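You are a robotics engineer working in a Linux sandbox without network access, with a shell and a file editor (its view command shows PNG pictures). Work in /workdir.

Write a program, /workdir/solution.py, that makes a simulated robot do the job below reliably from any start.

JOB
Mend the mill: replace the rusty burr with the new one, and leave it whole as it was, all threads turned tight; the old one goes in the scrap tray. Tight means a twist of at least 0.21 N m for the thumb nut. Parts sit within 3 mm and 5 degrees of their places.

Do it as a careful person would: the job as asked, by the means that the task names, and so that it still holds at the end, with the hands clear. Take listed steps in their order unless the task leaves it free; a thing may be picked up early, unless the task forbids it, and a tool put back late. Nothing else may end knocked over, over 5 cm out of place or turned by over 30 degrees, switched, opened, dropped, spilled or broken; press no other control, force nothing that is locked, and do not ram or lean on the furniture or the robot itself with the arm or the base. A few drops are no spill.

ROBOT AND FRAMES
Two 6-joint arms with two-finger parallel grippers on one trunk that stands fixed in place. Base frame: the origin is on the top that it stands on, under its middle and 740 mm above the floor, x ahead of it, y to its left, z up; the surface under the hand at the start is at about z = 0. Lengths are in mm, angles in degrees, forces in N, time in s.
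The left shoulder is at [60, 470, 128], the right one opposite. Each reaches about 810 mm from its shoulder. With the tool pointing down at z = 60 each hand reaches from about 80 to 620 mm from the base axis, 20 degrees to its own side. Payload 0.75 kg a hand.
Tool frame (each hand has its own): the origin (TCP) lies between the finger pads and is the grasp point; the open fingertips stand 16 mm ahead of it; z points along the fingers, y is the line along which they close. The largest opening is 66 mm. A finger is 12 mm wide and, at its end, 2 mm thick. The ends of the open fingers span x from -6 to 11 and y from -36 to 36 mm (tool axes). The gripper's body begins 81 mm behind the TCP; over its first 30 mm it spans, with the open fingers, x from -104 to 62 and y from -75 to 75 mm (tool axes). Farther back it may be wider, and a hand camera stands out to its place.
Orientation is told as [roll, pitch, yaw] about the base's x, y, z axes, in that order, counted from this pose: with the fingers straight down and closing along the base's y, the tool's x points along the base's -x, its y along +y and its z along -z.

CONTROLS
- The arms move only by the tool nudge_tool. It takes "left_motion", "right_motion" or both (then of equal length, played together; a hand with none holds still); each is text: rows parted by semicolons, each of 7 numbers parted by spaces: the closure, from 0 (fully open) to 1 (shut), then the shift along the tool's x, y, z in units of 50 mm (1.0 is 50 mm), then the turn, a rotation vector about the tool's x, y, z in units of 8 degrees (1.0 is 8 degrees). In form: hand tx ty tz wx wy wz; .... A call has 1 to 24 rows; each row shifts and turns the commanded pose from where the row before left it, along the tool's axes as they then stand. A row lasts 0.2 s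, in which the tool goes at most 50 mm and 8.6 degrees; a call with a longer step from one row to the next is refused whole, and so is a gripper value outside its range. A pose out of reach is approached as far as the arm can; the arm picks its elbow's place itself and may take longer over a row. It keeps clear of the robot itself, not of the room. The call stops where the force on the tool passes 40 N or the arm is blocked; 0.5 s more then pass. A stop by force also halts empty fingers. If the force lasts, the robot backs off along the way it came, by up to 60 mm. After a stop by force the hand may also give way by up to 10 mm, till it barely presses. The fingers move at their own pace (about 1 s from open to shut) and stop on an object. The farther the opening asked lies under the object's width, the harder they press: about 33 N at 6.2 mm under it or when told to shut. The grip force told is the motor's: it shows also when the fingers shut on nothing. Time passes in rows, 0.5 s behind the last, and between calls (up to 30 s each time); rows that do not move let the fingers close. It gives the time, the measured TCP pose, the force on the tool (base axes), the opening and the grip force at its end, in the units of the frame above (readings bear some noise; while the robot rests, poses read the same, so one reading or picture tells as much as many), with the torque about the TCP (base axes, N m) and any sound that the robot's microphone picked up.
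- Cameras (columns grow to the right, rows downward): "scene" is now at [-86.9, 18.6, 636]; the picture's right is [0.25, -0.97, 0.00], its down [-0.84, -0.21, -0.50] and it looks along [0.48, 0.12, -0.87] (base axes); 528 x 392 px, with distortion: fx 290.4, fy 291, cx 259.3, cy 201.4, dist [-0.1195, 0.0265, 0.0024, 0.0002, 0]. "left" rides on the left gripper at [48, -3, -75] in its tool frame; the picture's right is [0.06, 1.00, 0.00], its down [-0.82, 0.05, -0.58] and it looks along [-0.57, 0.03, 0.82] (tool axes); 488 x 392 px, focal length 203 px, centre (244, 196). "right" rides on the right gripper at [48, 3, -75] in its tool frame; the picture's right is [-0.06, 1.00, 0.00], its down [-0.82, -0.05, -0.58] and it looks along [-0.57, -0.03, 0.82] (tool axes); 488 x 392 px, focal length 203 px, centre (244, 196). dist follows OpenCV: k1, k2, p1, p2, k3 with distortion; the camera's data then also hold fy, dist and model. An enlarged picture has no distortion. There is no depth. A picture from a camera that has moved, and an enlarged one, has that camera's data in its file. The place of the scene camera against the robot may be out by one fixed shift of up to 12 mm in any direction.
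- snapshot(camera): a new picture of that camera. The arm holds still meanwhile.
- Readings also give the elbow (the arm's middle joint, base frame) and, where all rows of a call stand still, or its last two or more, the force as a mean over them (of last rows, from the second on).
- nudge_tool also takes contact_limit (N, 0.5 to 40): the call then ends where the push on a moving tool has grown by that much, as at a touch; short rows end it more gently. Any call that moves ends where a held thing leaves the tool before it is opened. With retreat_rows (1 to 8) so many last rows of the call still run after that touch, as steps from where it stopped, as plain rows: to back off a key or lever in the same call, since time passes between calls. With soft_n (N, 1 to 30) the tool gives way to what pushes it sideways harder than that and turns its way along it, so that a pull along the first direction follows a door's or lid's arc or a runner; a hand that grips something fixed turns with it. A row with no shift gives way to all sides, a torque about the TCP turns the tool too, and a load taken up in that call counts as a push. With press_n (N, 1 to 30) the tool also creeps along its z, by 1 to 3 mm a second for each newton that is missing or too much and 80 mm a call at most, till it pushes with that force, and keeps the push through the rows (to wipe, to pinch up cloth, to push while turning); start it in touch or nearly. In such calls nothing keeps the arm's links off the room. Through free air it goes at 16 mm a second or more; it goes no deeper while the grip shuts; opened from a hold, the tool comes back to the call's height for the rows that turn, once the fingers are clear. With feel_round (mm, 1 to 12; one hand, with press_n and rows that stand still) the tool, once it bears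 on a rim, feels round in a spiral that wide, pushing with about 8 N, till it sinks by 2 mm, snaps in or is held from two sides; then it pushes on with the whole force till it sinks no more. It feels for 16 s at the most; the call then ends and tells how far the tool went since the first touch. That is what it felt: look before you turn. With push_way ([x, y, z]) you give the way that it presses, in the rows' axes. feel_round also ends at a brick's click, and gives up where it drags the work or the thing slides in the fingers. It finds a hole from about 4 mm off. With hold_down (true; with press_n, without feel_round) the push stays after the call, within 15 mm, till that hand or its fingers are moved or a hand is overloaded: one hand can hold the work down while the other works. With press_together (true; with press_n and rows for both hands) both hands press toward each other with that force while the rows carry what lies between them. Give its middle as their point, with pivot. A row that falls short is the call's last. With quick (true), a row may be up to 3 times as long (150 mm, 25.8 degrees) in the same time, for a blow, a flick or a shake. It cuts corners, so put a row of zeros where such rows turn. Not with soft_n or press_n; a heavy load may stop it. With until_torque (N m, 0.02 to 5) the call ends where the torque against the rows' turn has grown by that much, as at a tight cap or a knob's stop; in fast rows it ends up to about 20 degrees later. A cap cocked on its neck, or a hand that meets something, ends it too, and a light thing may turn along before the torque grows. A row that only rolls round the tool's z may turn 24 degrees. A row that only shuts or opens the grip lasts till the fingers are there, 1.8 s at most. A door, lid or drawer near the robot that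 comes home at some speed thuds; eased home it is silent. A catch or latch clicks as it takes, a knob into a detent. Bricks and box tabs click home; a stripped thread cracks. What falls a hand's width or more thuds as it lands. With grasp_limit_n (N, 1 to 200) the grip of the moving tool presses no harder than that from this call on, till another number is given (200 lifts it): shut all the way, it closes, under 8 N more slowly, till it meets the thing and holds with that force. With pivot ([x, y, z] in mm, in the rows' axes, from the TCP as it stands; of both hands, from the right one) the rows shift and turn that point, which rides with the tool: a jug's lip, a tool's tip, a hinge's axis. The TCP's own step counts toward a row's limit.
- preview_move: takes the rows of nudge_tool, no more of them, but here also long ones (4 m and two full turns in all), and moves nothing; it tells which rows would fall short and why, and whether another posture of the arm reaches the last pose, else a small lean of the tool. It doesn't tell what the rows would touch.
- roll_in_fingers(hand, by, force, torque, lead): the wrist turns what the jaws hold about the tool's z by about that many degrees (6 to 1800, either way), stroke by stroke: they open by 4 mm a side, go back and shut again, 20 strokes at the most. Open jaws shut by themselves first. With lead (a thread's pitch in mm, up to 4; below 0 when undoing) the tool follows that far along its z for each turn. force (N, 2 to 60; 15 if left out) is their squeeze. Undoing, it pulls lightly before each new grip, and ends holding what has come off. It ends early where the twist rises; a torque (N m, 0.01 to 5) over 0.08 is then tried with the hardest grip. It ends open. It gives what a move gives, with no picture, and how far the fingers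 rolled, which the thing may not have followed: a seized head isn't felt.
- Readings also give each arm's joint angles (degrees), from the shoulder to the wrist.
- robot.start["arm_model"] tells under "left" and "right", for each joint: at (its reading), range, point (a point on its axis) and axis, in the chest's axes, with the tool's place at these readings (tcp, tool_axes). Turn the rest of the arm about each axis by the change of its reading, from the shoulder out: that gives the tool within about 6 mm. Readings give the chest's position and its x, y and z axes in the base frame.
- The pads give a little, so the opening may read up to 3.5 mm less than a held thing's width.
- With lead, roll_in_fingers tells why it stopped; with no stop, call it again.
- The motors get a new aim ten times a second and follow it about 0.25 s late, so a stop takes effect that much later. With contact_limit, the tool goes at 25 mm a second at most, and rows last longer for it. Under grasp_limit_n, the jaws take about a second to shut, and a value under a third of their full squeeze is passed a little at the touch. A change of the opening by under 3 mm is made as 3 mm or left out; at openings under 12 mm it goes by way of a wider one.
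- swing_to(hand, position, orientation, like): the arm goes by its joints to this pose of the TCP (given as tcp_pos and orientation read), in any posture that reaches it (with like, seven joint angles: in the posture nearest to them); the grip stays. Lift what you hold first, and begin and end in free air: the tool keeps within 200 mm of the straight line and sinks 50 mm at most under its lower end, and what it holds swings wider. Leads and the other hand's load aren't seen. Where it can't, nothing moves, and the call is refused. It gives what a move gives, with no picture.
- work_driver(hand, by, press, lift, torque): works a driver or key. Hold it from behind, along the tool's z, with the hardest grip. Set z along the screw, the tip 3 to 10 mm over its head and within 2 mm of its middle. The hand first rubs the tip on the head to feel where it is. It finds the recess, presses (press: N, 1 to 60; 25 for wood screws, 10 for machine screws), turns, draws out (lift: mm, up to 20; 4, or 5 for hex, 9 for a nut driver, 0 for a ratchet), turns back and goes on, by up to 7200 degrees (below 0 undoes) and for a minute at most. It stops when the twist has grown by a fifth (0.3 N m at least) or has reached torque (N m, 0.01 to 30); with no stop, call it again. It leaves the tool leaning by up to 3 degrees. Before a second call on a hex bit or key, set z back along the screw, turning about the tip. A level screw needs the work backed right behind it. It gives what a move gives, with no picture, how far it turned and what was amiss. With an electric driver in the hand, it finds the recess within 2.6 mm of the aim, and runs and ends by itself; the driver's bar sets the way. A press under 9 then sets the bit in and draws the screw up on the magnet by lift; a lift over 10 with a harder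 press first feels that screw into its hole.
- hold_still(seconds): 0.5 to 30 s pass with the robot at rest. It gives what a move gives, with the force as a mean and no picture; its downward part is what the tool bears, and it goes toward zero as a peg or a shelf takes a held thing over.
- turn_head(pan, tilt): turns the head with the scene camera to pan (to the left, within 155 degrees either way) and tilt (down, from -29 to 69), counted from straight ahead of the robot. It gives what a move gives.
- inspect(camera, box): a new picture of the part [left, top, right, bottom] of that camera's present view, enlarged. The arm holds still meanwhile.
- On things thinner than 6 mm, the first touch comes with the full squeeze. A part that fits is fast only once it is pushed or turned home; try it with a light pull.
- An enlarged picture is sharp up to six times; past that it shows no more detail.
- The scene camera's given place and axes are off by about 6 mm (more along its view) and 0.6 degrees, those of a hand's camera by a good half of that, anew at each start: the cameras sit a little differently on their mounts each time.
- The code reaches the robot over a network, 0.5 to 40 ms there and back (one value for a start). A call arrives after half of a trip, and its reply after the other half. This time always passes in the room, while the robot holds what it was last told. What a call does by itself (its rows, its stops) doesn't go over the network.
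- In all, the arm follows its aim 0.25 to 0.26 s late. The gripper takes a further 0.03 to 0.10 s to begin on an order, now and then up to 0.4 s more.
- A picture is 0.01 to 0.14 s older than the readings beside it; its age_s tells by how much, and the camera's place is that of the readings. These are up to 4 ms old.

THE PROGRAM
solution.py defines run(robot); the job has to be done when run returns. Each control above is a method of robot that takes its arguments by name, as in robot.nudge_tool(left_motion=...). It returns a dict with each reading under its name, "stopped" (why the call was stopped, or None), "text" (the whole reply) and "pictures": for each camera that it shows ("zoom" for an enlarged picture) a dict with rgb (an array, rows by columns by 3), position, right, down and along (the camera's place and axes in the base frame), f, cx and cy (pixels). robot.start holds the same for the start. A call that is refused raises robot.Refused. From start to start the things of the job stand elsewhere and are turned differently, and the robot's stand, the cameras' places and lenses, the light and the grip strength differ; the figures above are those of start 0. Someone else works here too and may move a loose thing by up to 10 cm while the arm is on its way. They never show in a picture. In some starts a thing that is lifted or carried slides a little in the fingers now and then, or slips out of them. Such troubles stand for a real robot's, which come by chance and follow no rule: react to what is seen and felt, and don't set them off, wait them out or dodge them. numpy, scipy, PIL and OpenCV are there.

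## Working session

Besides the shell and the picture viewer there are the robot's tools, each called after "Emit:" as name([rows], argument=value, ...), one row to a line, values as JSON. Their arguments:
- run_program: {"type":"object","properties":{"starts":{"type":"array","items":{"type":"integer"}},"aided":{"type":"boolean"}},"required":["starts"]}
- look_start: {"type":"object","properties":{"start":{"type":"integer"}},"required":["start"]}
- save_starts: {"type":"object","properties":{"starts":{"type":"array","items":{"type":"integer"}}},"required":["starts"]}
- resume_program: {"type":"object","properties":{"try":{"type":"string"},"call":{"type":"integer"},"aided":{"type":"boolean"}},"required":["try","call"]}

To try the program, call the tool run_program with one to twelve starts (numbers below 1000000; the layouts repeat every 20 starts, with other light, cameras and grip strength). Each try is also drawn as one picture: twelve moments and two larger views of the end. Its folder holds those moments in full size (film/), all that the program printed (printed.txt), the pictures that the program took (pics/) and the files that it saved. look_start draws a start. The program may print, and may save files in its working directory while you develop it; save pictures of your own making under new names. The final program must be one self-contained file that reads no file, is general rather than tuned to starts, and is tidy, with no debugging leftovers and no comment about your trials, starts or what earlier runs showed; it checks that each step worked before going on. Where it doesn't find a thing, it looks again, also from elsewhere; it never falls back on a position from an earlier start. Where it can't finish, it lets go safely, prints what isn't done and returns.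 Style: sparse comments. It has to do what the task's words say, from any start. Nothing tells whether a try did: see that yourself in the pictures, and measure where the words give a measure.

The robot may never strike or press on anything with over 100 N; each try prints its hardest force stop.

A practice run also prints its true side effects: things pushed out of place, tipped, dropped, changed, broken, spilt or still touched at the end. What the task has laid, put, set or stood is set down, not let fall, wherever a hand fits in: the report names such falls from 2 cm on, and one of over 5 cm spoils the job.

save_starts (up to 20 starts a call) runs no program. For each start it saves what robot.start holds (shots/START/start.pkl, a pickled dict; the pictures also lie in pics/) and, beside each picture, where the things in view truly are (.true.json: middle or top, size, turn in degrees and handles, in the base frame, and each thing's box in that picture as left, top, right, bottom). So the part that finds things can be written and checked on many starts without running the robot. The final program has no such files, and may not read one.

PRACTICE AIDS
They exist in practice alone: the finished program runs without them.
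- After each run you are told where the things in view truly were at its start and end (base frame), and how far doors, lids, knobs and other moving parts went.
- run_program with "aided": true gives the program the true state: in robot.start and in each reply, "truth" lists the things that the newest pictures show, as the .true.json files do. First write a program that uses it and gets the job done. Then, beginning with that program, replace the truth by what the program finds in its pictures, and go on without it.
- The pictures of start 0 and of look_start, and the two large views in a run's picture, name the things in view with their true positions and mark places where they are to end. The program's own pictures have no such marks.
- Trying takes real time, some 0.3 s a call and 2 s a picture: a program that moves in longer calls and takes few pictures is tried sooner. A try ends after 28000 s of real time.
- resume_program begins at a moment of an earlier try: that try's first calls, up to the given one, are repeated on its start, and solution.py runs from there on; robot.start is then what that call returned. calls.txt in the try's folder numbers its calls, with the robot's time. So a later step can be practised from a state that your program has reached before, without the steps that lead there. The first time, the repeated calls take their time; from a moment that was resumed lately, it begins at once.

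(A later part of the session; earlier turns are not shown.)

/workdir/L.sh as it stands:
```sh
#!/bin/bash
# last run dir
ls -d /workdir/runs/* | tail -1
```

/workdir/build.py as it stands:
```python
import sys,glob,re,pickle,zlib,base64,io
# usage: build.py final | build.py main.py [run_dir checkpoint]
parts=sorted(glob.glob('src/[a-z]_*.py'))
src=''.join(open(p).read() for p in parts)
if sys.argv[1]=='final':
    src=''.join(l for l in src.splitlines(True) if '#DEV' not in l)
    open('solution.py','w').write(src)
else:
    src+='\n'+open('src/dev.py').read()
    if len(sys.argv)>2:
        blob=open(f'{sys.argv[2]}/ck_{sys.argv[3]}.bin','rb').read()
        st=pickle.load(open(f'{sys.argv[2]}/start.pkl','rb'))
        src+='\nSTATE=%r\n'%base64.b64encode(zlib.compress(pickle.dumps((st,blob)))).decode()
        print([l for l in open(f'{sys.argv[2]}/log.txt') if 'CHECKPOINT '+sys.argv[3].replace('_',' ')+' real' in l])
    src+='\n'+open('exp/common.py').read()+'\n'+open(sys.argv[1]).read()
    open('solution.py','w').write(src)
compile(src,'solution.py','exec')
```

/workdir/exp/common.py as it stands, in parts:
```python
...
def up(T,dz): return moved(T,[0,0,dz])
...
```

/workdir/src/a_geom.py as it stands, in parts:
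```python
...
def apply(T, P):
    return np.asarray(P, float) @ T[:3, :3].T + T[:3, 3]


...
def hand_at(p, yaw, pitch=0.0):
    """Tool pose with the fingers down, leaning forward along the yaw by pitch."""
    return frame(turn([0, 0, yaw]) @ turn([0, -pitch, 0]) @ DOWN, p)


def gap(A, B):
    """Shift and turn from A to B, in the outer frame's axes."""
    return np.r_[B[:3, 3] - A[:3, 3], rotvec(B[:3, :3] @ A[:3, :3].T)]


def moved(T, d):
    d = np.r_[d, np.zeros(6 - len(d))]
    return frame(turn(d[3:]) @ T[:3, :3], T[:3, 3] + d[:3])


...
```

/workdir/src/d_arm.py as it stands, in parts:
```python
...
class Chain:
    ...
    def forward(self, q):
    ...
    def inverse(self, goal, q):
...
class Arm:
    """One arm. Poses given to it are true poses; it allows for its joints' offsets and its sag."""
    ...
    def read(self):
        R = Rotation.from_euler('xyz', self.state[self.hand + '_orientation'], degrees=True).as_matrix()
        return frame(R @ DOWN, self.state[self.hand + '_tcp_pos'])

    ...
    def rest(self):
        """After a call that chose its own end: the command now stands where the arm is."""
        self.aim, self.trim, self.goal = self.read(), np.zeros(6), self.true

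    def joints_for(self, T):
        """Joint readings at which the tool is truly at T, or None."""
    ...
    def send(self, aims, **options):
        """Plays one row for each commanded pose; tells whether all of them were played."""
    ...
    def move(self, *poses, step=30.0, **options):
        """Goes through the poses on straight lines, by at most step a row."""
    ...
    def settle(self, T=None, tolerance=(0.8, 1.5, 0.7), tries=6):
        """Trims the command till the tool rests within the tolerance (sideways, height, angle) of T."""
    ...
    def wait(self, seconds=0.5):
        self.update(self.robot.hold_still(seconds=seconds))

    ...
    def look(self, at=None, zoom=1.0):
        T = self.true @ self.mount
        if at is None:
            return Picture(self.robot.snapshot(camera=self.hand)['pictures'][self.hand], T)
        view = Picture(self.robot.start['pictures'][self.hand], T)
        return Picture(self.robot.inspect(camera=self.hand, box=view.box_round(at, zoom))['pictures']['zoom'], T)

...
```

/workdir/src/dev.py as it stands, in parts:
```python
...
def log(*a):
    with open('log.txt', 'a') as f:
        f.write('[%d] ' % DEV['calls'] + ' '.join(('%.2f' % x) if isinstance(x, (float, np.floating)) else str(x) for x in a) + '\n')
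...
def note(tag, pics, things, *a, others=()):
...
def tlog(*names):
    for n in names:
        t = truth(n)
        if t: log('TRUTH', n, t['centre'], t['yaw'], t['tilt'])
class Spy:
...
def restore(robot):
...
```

View /workdir/pics/m.png

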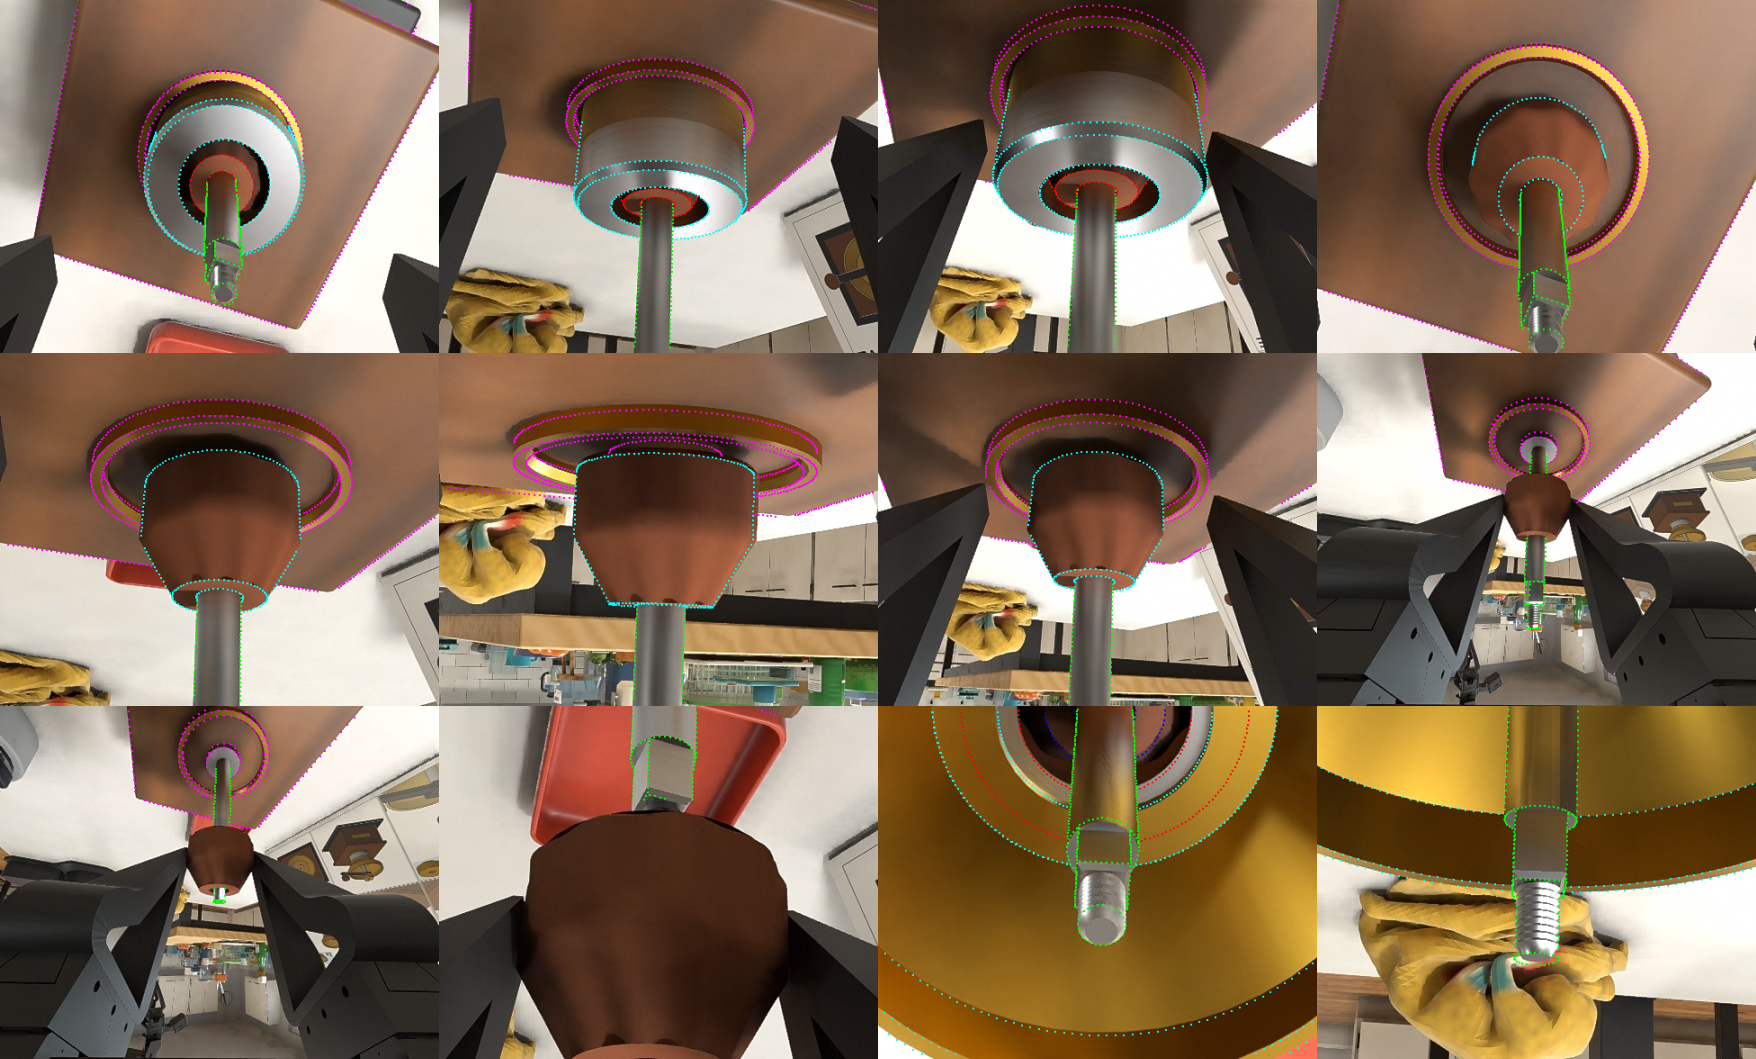

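```bash
cd /workdir; cat > exp/d8.py <<'EOF'
def run(robot):
    j=restore(robot); a=j.arm; robot=j.robot
    m=j.anchor[:3,3]; P=a.true.copy(); P[:3,3]=[214.8,133,0]
    def t(): note('t',[a.look(apply(a.true,[0,0,15]),2)],[]); tlog('rusty burr','coffee mill')
    for off in ([2,0],[0,-2.5],[-1,1]):
        log('OFF',off)
        a.settle(moved(P,[*off,226]),tries=2); t()
        a.move(moved(P,[*off,218]),step=3)
        ok=a.move(moved(P,[*off,180]),step=2,contact_limit=5); t()
        if not ok:
            a.send([a.aim]*3,press_n=5,feel_round=4,push_way=list(a.read()[:3,:3].T@[0,0,-1])); log(a.state['text']); a.rest(); t()
        a.move(up(a.true,10),step=3); a.move(moved(P,[0,0,228]),step=4)
EOF
python3 build.py exp/d8.py runs/017_start0 burrup
```

```text
['[294] CHECKPOINT burrup real 110\n']
```

Emit:
resume_program(try="017_start0", call=294, aided=true)

```text
start 0: the program ran to its end; ended at 373 s after 33 calls; force stops 0; side effects: mill old burr is still touched; picture: runs/018_start0/film.png
truly, at the start (base frame, mm): coffee mill middle [216.0, 131.0, 99.0], turned -82.0 degrees; new burr middle [223.0, 348.0, 23.0], turned 4.0 degrees; ring burr middle [216.0, 131.0, 110.0], turned -82.0 degrees; bean hopper middle [216.0, 131.0, 145.0], turned -82.0 degrees; mill crank middle [222.0, 89.0, 196.0], turned -82.0 degrees; thumb nut middle [216.0, 131.0, 196.0], turned -82.0 degrees; rusty burr middle [216.0, 131.0, 111.0], turned -82.0 degrees; mill scrap top [301.0, -48.0, 4.0], turned -77.0 degrees; small yellow t-shirt middle [298.0, -461.0, 32.0], its own corners (two of the hem, then the upper outer ends) [[219.0, -465.0, 1.0], [291.0, -457.0, 1.0], [347.0, -559.0, 1.0], [243.0, -384.0, 1.0]], the middle of its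 top edge [382.0, -484.0, 5.0], 21% lying open; spare part board middle [252.0, 314.0, 5.0], turned -102.0 degrees; coffee mill leaflet middle [548.0, 131.0, 133.0], turned -95.0 degrees
truly, at the end (base frame, mm): coffee mill middle [216.0, 131.0, 99.0], turned -82.0 degrees; new burr middle [223.0, 348.0, 23.0], turned 4.0 degrees; ring burr middle [329.0, 497.0, 17.0], turned -5.0 degrees; bean hopper middle [331.0, 597.0, 26.0], turned 12.0 degrees; mill crank middle [444.0, 523.0, 18.0], turned 30.0 degrees; thumb nut middle [379.0, 418.0, 8.0], turned 20.0 degrees; rusty burr middle [214.0, 132.0, 214.0], turned -83.0 degrees; mill scrap top [301.0, -48.0, 4.0], turned -77.0 degrees; spare part board middle [252.0, 314.0, 5.0], turned -102.0 degrees; small yellow t-shirt middle [298.0, -461.0, 32.0], its own corners (two of the hem, then the upper outer ends) [[219.0, -465.0, 1.0], [291.0, -457.0, 1.0], [347.0, -559.0, 1.0], [243.0, -384.0, 1.0]], the middle of its top edge [382.0, -484.0, 5.0], 21% lying open; scrap tray middle [301.0, -48.0, 12.0], turned -77.0 degrees; coffee mill leaflet middle [548.0, 131.0, 133.0], turned -95.0 degrees
```

```bash
cd /workdir; R=$(./L.sh); grep -v "^left\|^right\|^chest\|^head\|NOTE" $R/log.txt | cut -c1-420
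```

```text
[294] OFF [2, 0]
[295]    . l 323.30 [217.56 130.93 226.04] [ -6.2 -30.7 -56.6] F [-2.3  4.5 -5.2] T [-0.26 -0.07  0.  ] w 37.40 32.40 
[296]    . l 324.10 [218.11 131.31 227.02] [ -6.  -30.5 -56.7] F [-0.9  1.7 -3.3] T [-0.21 -0.07  0.04] w 37.40 33.10 
[297]    . l 324.80 [218.11 131.41 226.92] [ -6.  -30.5 -56.7] F [ 0.7 -1.6 -0.9] T [-0.07 -0.01  0.  ] w 37.40 33.10 
[298] TRUTH rusty burr [219.0, 130.0, 220.0] -83.00 1
[298] TRUTH coffee mill [216.0, 131.0, 99.0] -82.00 0
[299]    . l 325.90 [217.03 131.07 222.4 ] [ -6.  -30.8 -56.7] F [0.8 0.3 2.1] T [ 0.21  0.17 -0.02] w 37.40 32.80 
[300]    . l 328.60 [215.34 132.01 205.67] [ -6.  -30.6 -56.7] F [-1.4  1.9 -2.7] T [-0.16 -0.12  0.02] w 37.40 33.10 stopped in row 11 (left hand): the force on the tool changed by as much as was asked; the commanded pose now lies on the row's line, as far along as the tool got stopped in row 11 (left hand): the force on the tool changed by as much as was asked; the commanded pose now lies on the row's line, as far 
[301] TRUTH rusty burr [216.0, 130.0, 199.0] -83.00 1
[301] TRUTH coffee mill [216.0, 131.0, 99.0] -82.00 0
[302]    . l 333.40 [214.75 132.41 189.76] [ -6.  -31.2 -56.8] F [0.6 0.  0.6] T [-0.1  -0.16 -0.01] w 37.40 32.80 stopped in row 3 (left hand): it sank and bears again, or is held from two sides; the commanded pose is now the measured one the left tool went since the first touch: [-0.6, 1.0, -15.7] stopped in row 3 (left hand): it sank and bears again, or is held from two sides; the commanded pose is now the measure
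[302] time_s: 333.4
the left tool went since the first touch: [-0.6, 1.0, -15.7]
stopped in row 3 (left hand): it sank and bears again, or is held from two sides; the commanded pose is now the measured one
[303] TRUTH rusty burr [216.0, 130.0, 184.0] -83.00 5
[303] TRUTH coffee mill [216.0, 131.0, 99.0] -82.00 0
[304]    . l 334.70 [214.83 132.9  194.38] [ -6.  -30.7 -56.7] F [ 0.4 -0.4 -6.2] T [-0.27 -0.07  0.01] w 37.40 32.30 
[305]    . l 336.90 [214.23 134.45 219.58] [ -5.6 -29.6 -56.9] F [ 0.7 -0.6 -6.6] T [-0.21 -0.04  0.04] w 37.40 32.40 
[305] OFF [0, -2.5]
[306]    . l 337.60 [213.86 133.42 220.63] [ -5.6 -29.8 -56.9] F [-1.1  3.  -3.8] T [ 0.15  0.13 -0.02] w 37.40 33.00 
[307]    . l 338.30 [213.92 131.34 224.92] [ -6.3 -30.3 -56.6] F [-2.3  2.5 -4. ] T [ 0.08  0.01 -0.02] w 37.40 32.70 
[308]    . l 339.10 [215.09 130.36 226.36] [ -5.8 -30.7 -56.8] F [-1.7  2.9 -3. ] T [0.18 0.14 0.03] w 37.40 33.40 
[309] TRUTH rusty burr [216.0, 129.0, 220.0] -83.00 4
[309] TRUTH coffee mill [216.0, 131.0, 99.0] -82.00 0
[310]    . l 340.30 [216.16 128.11 224.82] [ -6.  -31.8 -56.7] F [ 0.4 -0.6  2.1] T [0.28 0.13 0.  ] w 37.40 32.30 
[311]    . l 342.10 [215.84 128.2  216.48] [ -6.  -31.7 -56.8] F [-0.8  3.1 -3.8] T [-0.26 -0.1   0.04] w 37.40 32.60 stopped in row 7 (left hand): the force on the tool changed by as much as was asked; the commanded pose now lies on the row's line, as far along as the tool got stopped in row 7 (left hand): the force on the tool changed by as much as was asked; the commanded pose now lies on the row's line, as far al
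[312] TRUTH rusty burr [217.0, 126.0, 210.0] -83.00 5
[312] TRUTH coffee mill [216.0, 131.0, 99.0] -82.00 0
[313]    . l 347.50 [215.2  131.7  197.38] [ -5.2 -31.5 -56.9] F [0.  0.5 0.7] T [-0.03 -0.12  0.  ] w 37.40 32.70 stopped in row 3 (left hand): it sank and bears again, or is held from two sides; the commanded pose is now the measured one the left tool went since the first touch: [-0.8, 4.0, -18.8] stopped in row 3 (left hand): it sank and bears again, or is held from two sides; the commanded pose is now the measure
[313] time_s: 347.5
the left tool went since the first touch: [-0.8, 4.0, -18.8]
stopped in row 3 (left hand): it sank and bears again, or is held from two sides; the commanded pose is now the measured one
[314] TRUTH rusty burr [216.0, 130.0, 191.0] -83.00 11
[314] TRUTH coffee mill [216.0, 131.0, 99.0] -82.00 0
[315]    . l 348.90 [215.32 132.14 201.27] [ -5.3 -31.  -56.9] F [ 2.6 -2.9 -8.6] T [-0.29 -0.12  0.06] w 37.40 32.70 
[316]    . l 350.60 [213.6  133.27 219.78] [ -5.8 -29.8 -57. ] F [ 0.  -2.  -6.1] T [-0.15 -0.22  0.05] w 37.40 32.90 
[316] OFF [-1, 1]
[317]    . l 351.30 [213.45 133.31 220.85] [ -6.  -29.8 -56.9] F [ 2.4 -4.1 -1.5] T [0.07 0.03 0.02] w 37.40 33.00 
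[318]    . l 352.00 [213.26 134.16 223.95] [ -6.1 -30.3 -56.8] F [ 1.5 -3.1 -3. ] T [ 0.07 -0.01  0.  ] w 37.40 33.00 
[319]    . l 352.80 [214.44 134.77 225.84] [ -5.8 -30.7 -57. ] F [ 2.2 -2.8 -2. ] T [ 0.19  0.24 -0.01] w 37.40 33.30 
[320] TRUTH rusty burr [215.0, 133.0, 220.0] -83.00 12
[320] TRUTH coffee mill [216.0, 131.0, 99.0] -82.00 0
[321]    . l 353.90 [215.01 133.77 221.58] [ -5.8 -31.4 -56.9] F [ 2.9 -4.7  2.3] T [ 0.22  0.16 -0.05] w 37.40 32.80 
[322]    . l 357.10 [215.35 133.44 204.51] [ -6.1 -32.1 -56.2] F [ 1.1 -1.5 -6.6] T [-0.29 -0.12  0.01] w 37.40 32.60 stopped in row 13 (left hand): the force on the tool changed by as much as was asked; the commanded pose now lies on the row's line, as far along as the tool got stopped in row 13 (left hand): the force on the tool changed by as much as was asked; the commanded pose now lies on the row's line, as far 
[323] TRUTH rusty burr [216.0, 131.0, 198.0] -83.00 10
[323] TRUTH coffee mill [216.0, 132.0, 99.0] -82.00 0
[324]    . l 370.10 [214.73 132.2  194.02] [ -6.1 -32.6 -57.5] F [-0.7  0.9 -0.3] T [-0.12 -0.21  0.02] w 37.40 31.90 stopped in row 3 (left hand): it sank and bears again, or is held from two sides; the commanded pose is now the measured one the left tool went since the first touch: [-0.2, 0.3, -2.8] stopped in row 3 (left hand): it sank and bears again, or is held from two sides; the commanded pose is now the measu
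[324] time_s: 370.1
the left tool went since the first touch: [-0.2, 0.3, -2.8]
stopped in row 3 (left hand): it sank and bears again, or is held from two sides; the commanded pose is now the measured one
[325] TRUTH rusty burr [216.0, 130.0, 188.0] -84.00 7
[325] TRUTH coffee mill [216.0, 131.0, 99.0] -82.00 0
[326]    . l 371.40 [215.16 132.96 197.37] [ -6.  -32.1 -57.3] F [ 1.  -1.3 -8. ] T [-0.27 -0.1   0.  ] w 37.40 32.60 
[327]    . l 373.40 [213.55 134.01 219.86] [ -6.  -29.8 -56.8] F [-0.7 -1.5 -6.1] T [-0.19 -0.17  0.02] w 37.40 32.30 
```

```bash
cd /workdir; cat > exp/d9.py <<'EOF'
def run(robot):
    robot=Spy(robot); a=Arm(robot,'left'); global show
    show=lambda arm:None
    F=lambda q:a.chain.forward(q)[0]
    def lag(): return a.chain.inverse(a.aim,a.q)-a.q
    T=hand_at([216,131,300],-65,30); a.move(hand_at([216,200,320],-65,30),T)
    q0=a.joints_for(T); s=np.sign(a.joints_for(up(T,-20))-q0+1e-2); log('down dq',a.joints_for(up(T,-20))-q0)
    rng=np.random.default_rng(0)
    for n,amp in ((3,1),(6,1),(12,1)):
      for sg in (1,-1):
        for k in range(4):
            q=q0+rng.normal(size=6)*0.15
            run_up=sg*s*np.array([1.2,1,1.2,2,2,2])*amp
            a.send([F(q-run_up)]*2+[F(q-run_up*(1-(i+1)/n)) for i in range(n)])
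            l=lag(); g=gap(a.read(),a.aim)
            a.wait(); l2=lag()
            log(n,sg,'lag',l*s,'later',(l2-l)*s,'cart',g)
    q=q0
    a.send([F(q-s*2)]*2+[F(q-s*2*(1-(i+1)/6)) for i in range(6)])
    for k in range(8):
        a.send([up(a.aim,-2*(i+1)) for i in range(4)]); log('desc',lag()*s,gap(a.read(),a.aim))
    for k in range(12):
        a.send([up(a.aim,-1*(i+1)) for i in range(2)]); log('desc slow',lag()*s,gap(a.read(),a.aim))
    q=a.chain.inverse(a.aim,a.q)
    for k in range(14):
        q[0]+=0.07*s[0]; a.send([F(q)]); log('j1',lag()*s,a.q[0])
EOF
python3 build.py exp/d9.py
```

```text
(no output)
```

Emit:
run_program(starts=[0], aided=true)

```text
start 0: the program ran to its end; ended at 117 s after 84 calls; force stops 0; side effects: none; picture: runs/019_start0/film.png
truly, at the start (base frame, mm): coffee mill middle [216.0, 131.0, 99.0], turned -82.0 degrees; new burr middle [223.0, 348.0, 23.0], turned 4.0 degrees; ring burr middle [216.0, 131.0, 110.0], turned -82.0 degrees; bean hopper middle [216.0, 131.0, 145.0], turned -82.0 degrees; mill crank middle [222.0, 89.0, 196.0], turned -82.0 degrees; thumb nut middle [216.0, 131.0, 196.0], turned -82.0 degrees; rusty burr middle [216.0, 131.0, 111.0], turned -82.0 degrees; mill scrap top [301.0, -48.0, 4.0], turned -77.0 degrees; small yellow t-shirt middle [298.0, -461.0, 32.0], its own corners (two of the hem, then the upper outer ends) [[219.0, -465.0, 1.0], [291.0, -457.0, 1.0], [347.0, -559.0, 1.0], [243.0, -384.0, 1.0]], the middle of its top edge [382.0, -484.0, 5.0], 21% lying open; spare part board middle [252.0, 314.0, 5.0], turned -102.0 degrees; coffee mill leaflet middle [548.0, 131.0, 133.0], turned -95.0 degrees
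truly, at the end (base frame, mm): coffee mill middle [216.0, 131.0, 99.0], turned -82.0 degrees; new burr middle [223.0, 348.0, 23.0], turned 4.0 degrees; ring burr middle [216.0, 131.0, 110.0], turned -82.0 degrees; bean hopper middle [216.0, 131.0, 145.0], turned -82.0 degrees; mill crank middle [222.0, 89.0, 196.0], turned -82.0 degrees; thumb nut middle [216.0, 131.0, 196.0], turned -82.0 degrees; rusty burr middle [216.0, 131.0, 111.0], turned -82.0 degrees; mill scrap top [301.0, -48.0, 4.0], turned -77.0 degrees; scrap tray middle [301.0, -48.0, 12.0], turned -77.0 degrees; spare part board middle [252.0, 314.0, 5.0], turned -102.0 degrees; small yellow t-shirt middle [298.0, -461.0, 32.0], its own corners (two of the hem, then the upper outer ends) [[219.0, -465.0, 1.0], [291.0, -457.0, 1.0], [347.0, -559.0, 1.0], [243.0, -384.0, 1.0]], the middle of its top edge [382.0, -484.0, 5.0], 21% lying open; coffee mill leaflet middle [548.0, 131.0, 133.0], turned -95.0 degrees
```

```bash
cd /workdir; R=$(./L.sh); cut -c1-200 $R/log.txt
```

```text
[0]    . l 0.00 [300.7 291.6 352.9] [ 0.5  0.6 -0.1] F [ 0.1 -0.2 -0.2] T [0.   0.02 0.01] w 66.00 0.10 
[1] down dq [ 0.   -0.38  4.19 -0.01 -3.81  0.02]
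[3] 3 1 lag [-0.25  0.77  0.4   0.49  0.23  0.16] later [-0.02 -0.03 -0.06 -0.04 -0.04 -0.09] cart [-0.97  2.36  2.7  -0.78  0.26  0.33]
[5] 3 1 lag [-0.32  0.76  0.3   0.84  0.4  -0.13] later [ 0.04 -0.03 -0.02 -0.02  0.    0.04] cart [-1.31  1.35  3.57 -1.1   0.35  0.09]
[7] 3 1 lag [-0.56  0.66 -0.02  0.98  0.04 -0.47] later [-0.01 -0.03 -0.07  0.01 -0.04 -0.01] cart [-0.27  1.88  4.45 -0.95  0.37  0.02]
[9] 3 1 lag [-0.55  0.53  0.19  0.9   0.33 -0.31] later [ 0.03  0.    0.   -0.12 -0.    0.07] cart [ 0.17  1.22  2.69 -0.92  0.41  0.16]
[11] 3 -1 lag [-0.89  0.   -0.46  0.69 -0.38 -1.09] later [ 0.02  0.01  0.01 -0.01 -0.    0.02] cart [ 3.21  1.55  2.5  -0.12  0.1  -0.14]
[13] 3 -1 lag [-0.71 -0.19 -0.66  0.54 -0.24 -0.87] later [0.03 0.02 0.09 0.04 0.08 0.1 ] cart [ 3.2  -0.07  2.91 -0.25  0.   -0.11]
[15] 3 -1 lag [-0.64 -0.26 -0.87  0.52 -0.42 -0.71] later [ 0.02  0.01  0.05 -0.01  0.04  0.02] cart [ 2.92 -0.35  3.64 -0.24  0.07 -0.04]
[17] 3 -1 lag [-0.7  -0.35 -1.06  0.48 -0.47 -0.78] later [0.02 0.03 0.04 0.04 0.02 0.09] cart [ 3.58 -0.72  4.18 -0.24 -0.01 -0.04]
[19] 6 1 lag [-0.19  0.38 -0.11  0.72 -0.04  0.22] later [ 0.06 -0.03 -0.02 -0.14  0.    0.11] cart [-1.38  0.48  3.15 -0.75  0.56  0.3 ]
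[21] 6 1 lag [-0.46  0.5  -0.12  0.85 -0.16 -0.19] later [-0.01 -0.03 -0.04  0.01 -0.02 -0.01] cart [-0.43  1.67  3.78 -0.73  0.49  0.2 ]
[23] 6 1 lag [-0.46  0.67  0.1   0.95  0.21 -0.16] later [-0.03 -0.03 -0.05  0.02 -0.02 -0.03] cart [-0.73  1.44  3.95 -1.06  0.47  0.2 ]
[25] 6 1 lag [-0.34  0.8   0.31  0.9   0.22 -0.26] later [-0.04 -0.02 -0.01  0.02  0.   -0.04] cart [-1.59  1.98  3.44 -0.96  0.41  0.  ]
[27] 6 -1 lag [-0.59 -0.17 -0.81  0.58 -0.51 -0.37] later [ 0.    0.05  0.08  0.11  0.13 -0.04] cart [ 2.13  0.02  3.59 -0.27  0.31  0.2 ]
[29] 6 -1 lag [-0.44 -0.25 -0.9   0.36 -0.62 -0.38] later [ 0.03  0.03  0.05 -0.02  0.02  0.03] cart [ 1.95 -0.2   3.54 -0.1   0.14  0.06]
[31] 6 -1 lag [-0.51 -0.25 -0.85  0.36 -0.36 -0.44] later [ 0.03 -0.01  0.01 -0.01  0.02  0.03] cart [ 2.64 -0.62  3.57 -0.27  0.03  0.09]
[33] 6 -1 lag [-0.43 -0.05 -0.54  0.37 -0.4  -0.63] later [-0.02  0.01  0.01  0.06  0.    0.05] cart [ 1.59  0.49  2.75 -0.11  0.01 -0.16]
[35] 12 1 lag [-0.34  0.6  -0.03  0.85 -0.21 -0.23] later [-0.06 -0.02 -0.02  0.03  0.   -0.06] cart [-1.44  1.94  3.74 -0.69  0.49  0.03]
[37] 12 1 lag [-0.32  0.72  0.16  0.61  0.29 -0.29] later [-0.02 -0.01  0.01  0.01  0.02 -0.02] cart [-0.59  1.55  4.03 -0.96  0.07 -0.02]
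[39] 12 1 lag [-0.57  0.57 -0.15  1.06 -0.17 -0.49] later [ 0.02 -0.04 -0.06 -0.12 -0.02  0.07] cart [-0.48  1.83  4.45 -0.83  0.51  0.01]
[41] 12 1 lag [-0.72  0.57 -0.25  1.18 -0.12 -0.78] later [-0.02 -0.01 -0.01  0.01  0.   -0.02] cart [ 0.16  1.68  5.14 -0.95  0.44 -0.11]
[43] 12 -1 lag [-0.32 -0.27 -0.97  0.45 -0.42 -0.23] later [0.03 0.01 0.03 0.04 0.02 0.1 ] cart [ 1.3  -1.41  4.24 -0.4   0.19  0.06]
[45] 12 -1 lag [-0.62 -0.29 -0.9   0.99 -0.29 -0.84] later [-0.    0.13  0.21  0.06  0.08  0.06] cart [ 1.64 -1.52  3.81 -0.51  0.38 -0.23]
[47] 12 -1 lag [-0.67 -0.23 -1.03  0.75 -0.59 -0.69] later [ 0.03 -0.    0.05 -0.01  0.06  0.03] cart [ 2.31 -0.42  4.56 -0.35  0.29 -0.02]
[49] 12 -1 lag [-0.41 -0.04 -0.56  0.46 -0.21 -0.58] later [-0.03  0.    0.02  0.12  0.02 -0.07] cart [ 1.42 -0.25  3.25 -0.35  0.03 -0.15]
[51] desc [-0.6   0.6   0.06  1.2  -0.02 -0.66] [-0.7   1.8   3.4  -0.82  0.58 -0.1 ]
[52] desc [-0.57  0.68 -0.13  1.09 -0.3  -0.62] [-0.7   2.3   4.8  -0.78  0.5  -0.05]
[53] desc [-0.68  0.59 -0.25  1.16 -0.33 -0.77] [-0.    2.    5.   -0.78  0.5  -0.05]
[54] desc [-0.57  0.6  -0.34  1.06 -0.43 -0.58] [-0.3   1.8   5.5  -0.78  0.5   0.05]
[55] desc [-0.64  0.59 -0.21  1.12 -0.29 -0.69] [ 0.1   1.8   4.8  -0.78  0.5   0.05]
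[56] desc [-0.6   0.48 -0.09  1.11 -0.05 -0.67] [ 0.2   1.1   3.6  -0.78  0.5   0.05]
[57] desc [-0.59  0.36 -0.11  1.07 -0.16 -0.57] [ 0.3   1.1   2.8  -0.6   0.58  0.15]
[58] desc [-0.62  0.28 -0.13  1.11 -0.3  -0.66] [ 0.4   1.3   2.2  -0.42  0.67  0.15]
[59] desc slow [-0.63  0.24 -0.13  1.12 -0.26 -0.67] [ 0.5   1.1   2.   -0.42  0.67  0.15]
[60] desc slow [-0.66  0.16 -0.11  1.14 -0.16 -0.71] [ 0.8   0.8   1.5  -0.42  0.67  0.15]
[61] desc slow [-0.63  0.15  0.03  1.12  0.09 -0.68] [ 0.8   0.5   0.9  -0.51  0.63  0.15]
[62] desc slow [-0.61  0.1  -0.02  1.11  0.09 -0.66] [ 0.8   0.2   0.9  -0.51  0.63  0.15]
[63] desc slow [-0.62 -0.01 -0.    1.13 -0.08 -0.7 ] [ 0.7   0.6  -0.2  -0.23  0.75  0.15]
[64] desc slow [-0.62 -0.02 -0.26  1.14 -0.22 -0.7 ] [ 0.9   0.1   1.2  -0.33  0.71  0.15]
[65] desc slow [-0.54 -0.05 -0.12  1.16 -0.16 -0.74] [ 0.3   0.1   0.2  -0.24  0.75  0.05]
[66] desc slow [-0.39 -0.1  -0.19  1.   -0.18 -0.6 ] [-0.1  -0.4   0.3  -0.2   0.67 -0.  ]
[67] desc slow [-0.42 -0.19 -0.15  1.03 -0.15 -0.66] [ 0.1  -0.4  -0.5  -0.11  0.71 -0.  ]
[68] desc slow [-0.46 -0.19  0.04  1.06  0.05 -0.71] [ 0.2  -0.2  -1.5  -0.11  0.71 -0.  ]
[69] desc slow [-0.34 -0.26  0.07  0.99  0.15 -0.56] [-0.2  -0.7  -2.   -0.11  0.71 -0.  ]
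[70] desc slow [-0.33 -0.25  0.1   0.92  0.26 -0.43] [-0.   -0.8  -1.9  -0.2   0.67  0.1 ]
[71] j1 [-0.23 -0.09  0.09  0.9   0.18 -0.39] 65.70
[72] j1 [-0.16 -0.08  0.06  0.9   0.15 -0.4 ] 65.70
[73] j1 [-0.12  0.01 -0.02  0.92  0.08 -0.43] 65.73
[74] j1 [-0.21  0.04 -0.01  0.96  0.06 -0.68] 65.89
[75] j1 [-0.32 -0.01 -0.08  1.07  0.05 -0.91] 66.07
[76] j1 [-0.25  0.02 -0.04  0.75 -0.05 -0.45] 66.07
[77] j1 [-0.22  0.01 -0.07  0.78 -0.07 -0.5 ] 66.11
[78] j1 [-0.15  0.01 -0.11  0.78 -0.11 -0.5 ] 66.11
[79] j1 [-0.22  0.05 -0.09  0.81 -0.13 -0.55] 66.25
[80] j1 [-0.19  0.05 -0.11  0.7  -0.15 -0.52] 66.29
[81] j1 [-0.14 -0.   -0.18  0.72 -0.17 -0.55] 66.31
[82] j1 [-0.25  0.04 -0.16  0.83 -0.19 -0.78] 66.49
[83] j1 [-0.18  0.04 -0.16  0.83 -0.19 -0.78] 66.49
[84] j1 [-0.32  0.03 -0.18  1.1  -0.3  -0.96] 66.70
```

```bash
cd /workdir; cat > exp/d9.py <<'EOF'
def run(robot):
    robot=Spy(robot); a=Arm(robot,'left'); global show
    show=lambda arm:None
    F=lambda q:a.chain.forward(q)[0]
    def lag(): return a.chain.inverse(a.aim,a.q)-a.q
    def L(tag): log(tag,'cmd',a.chain.inverse(a.aim,a.q),'q',a.q,'raw',np.array(a.state['left_joint angles'])[a.chain.used],a.state['left_tcp_pos'],a.state['left_orientation'],gap(a.read(),a.aim))
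    T=hand_at([216,131,300],-65,30); a.move(hand_at([216,200,320],-65,30),T)
    q=a.chain.inverse(a.aim,a.q); L('start')
    for k in range(30):
        q[0]+=0.07; a.send([F(q)]); L('j1')
    for k in range(3):
        a.send([a.aim]); L('still')
    for k in range(3):
        a.send([moved(a.aim,[0.2*(i+1),0,0]) for i in range(24)]); L('tiny')
    for k in range(16):
        a.send([moved(a.aim,[0.3,0,0])]); L('x')
    for k in range(6):
        a.send([moved(a.aim,[-8,0,0]),moved(a.aim,[-8,0,0])]+[moved(a.aim,[-8+2*(i+1),0,0]) for i in range(4)]); L('rep')
EOF
python3 build.py exp/d9.py
```

```text
(no output)
```

Emit:
run_program(starts=[0], aided=true)

```text
start 0: the program ran to its end; ended at 65 s after 59 calls; force stops 0; side effects: none; picture: runs/020_start0/film.png
truly, at the start (base frame, mm): coffee mill middle [216.0, 131.0, 99.0], turned -82.0 degrees; new burr middle [223.0, 348.0, 23.0], turned 4.0 degrees; ring burr middle [216.0, 131.0, 110.0], turned -82.0 degrees; bean hopper middle [216.0, 131.0, 145.0], turned -82.0 degrees; mill crank middle [222.0, 89.0, 196.0], turned -82.0 degrees; thumb nut middle [216.0, 131.0, 196.0], turned -82.0 degrees; rusty burr middle [216.0, 131.0, 111.0], turned -82.0 degrees; mill scrap top [301.0, -48.0, 4.0], turned -77.0 degrees; small yellow t-shirt middle [298.0, -461.0, 32.0], its own corners (two of the hem, then the upper outer ends) [[219.0, -465.0, 1.0], [291.0, -457.0, 1.0], [347.0, -559.0, 1.0], [243.0, -384.0, 1.0]], the middle of its top edge [382.0, -484.0, 5.0], 21% lying open; spare part board middle [252.0, 314.0, 5.0], turned -102.0 degrees; coffee mill leaflet middle [548.0, 131.0, 133.0], turned -95.0 degrees
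truly, at the end (base frame, mm): coffee mill middle [216.0, 131.0, 99.0], turned -82.0 degrees; new burr middle [223.0, 348.0, 23.0], turned 4.0 degrees; ring burr middle [216.0, 131.0, 110.0], turned -82.0 degrees; bean hopper middle [216.0, 131.0, 145.0], turned -82.0 degrees; mill crank middle [222.0, 89.0, 196.0], turned -82.0 degrees; thumb nut middle [216.0, 131.0, 196.0], turned -82.0 degrees; rusty burr middle [216.0, 131.0, 111.0], turned -82.0 degrees; mill scrap top [301.0, -48.0, 4.0], turned -77.0 degrees; small yellow t-shirt middle [298.0, -461.0, 32.0], its own corners (two of the hem, then the upper outer ends) [[219.0, -465.0, 1.0], [291.0, -457.0, 1.0], [347.0, -559.0, 1.0], [243.0, -384.0, 1.0]], the middle of its top edge [382.0, -484.0, 5.0], 21% lying open; scrap tray middle [301.0, -48.0, 12.0], turned -77.0 degrees; spare part board middle [252.0, 314.0, 5.0], turned -102.0 degrees; coffee mill leaflet middle [548.0, 131.0, 133.0], turned -95.0 degrees
```

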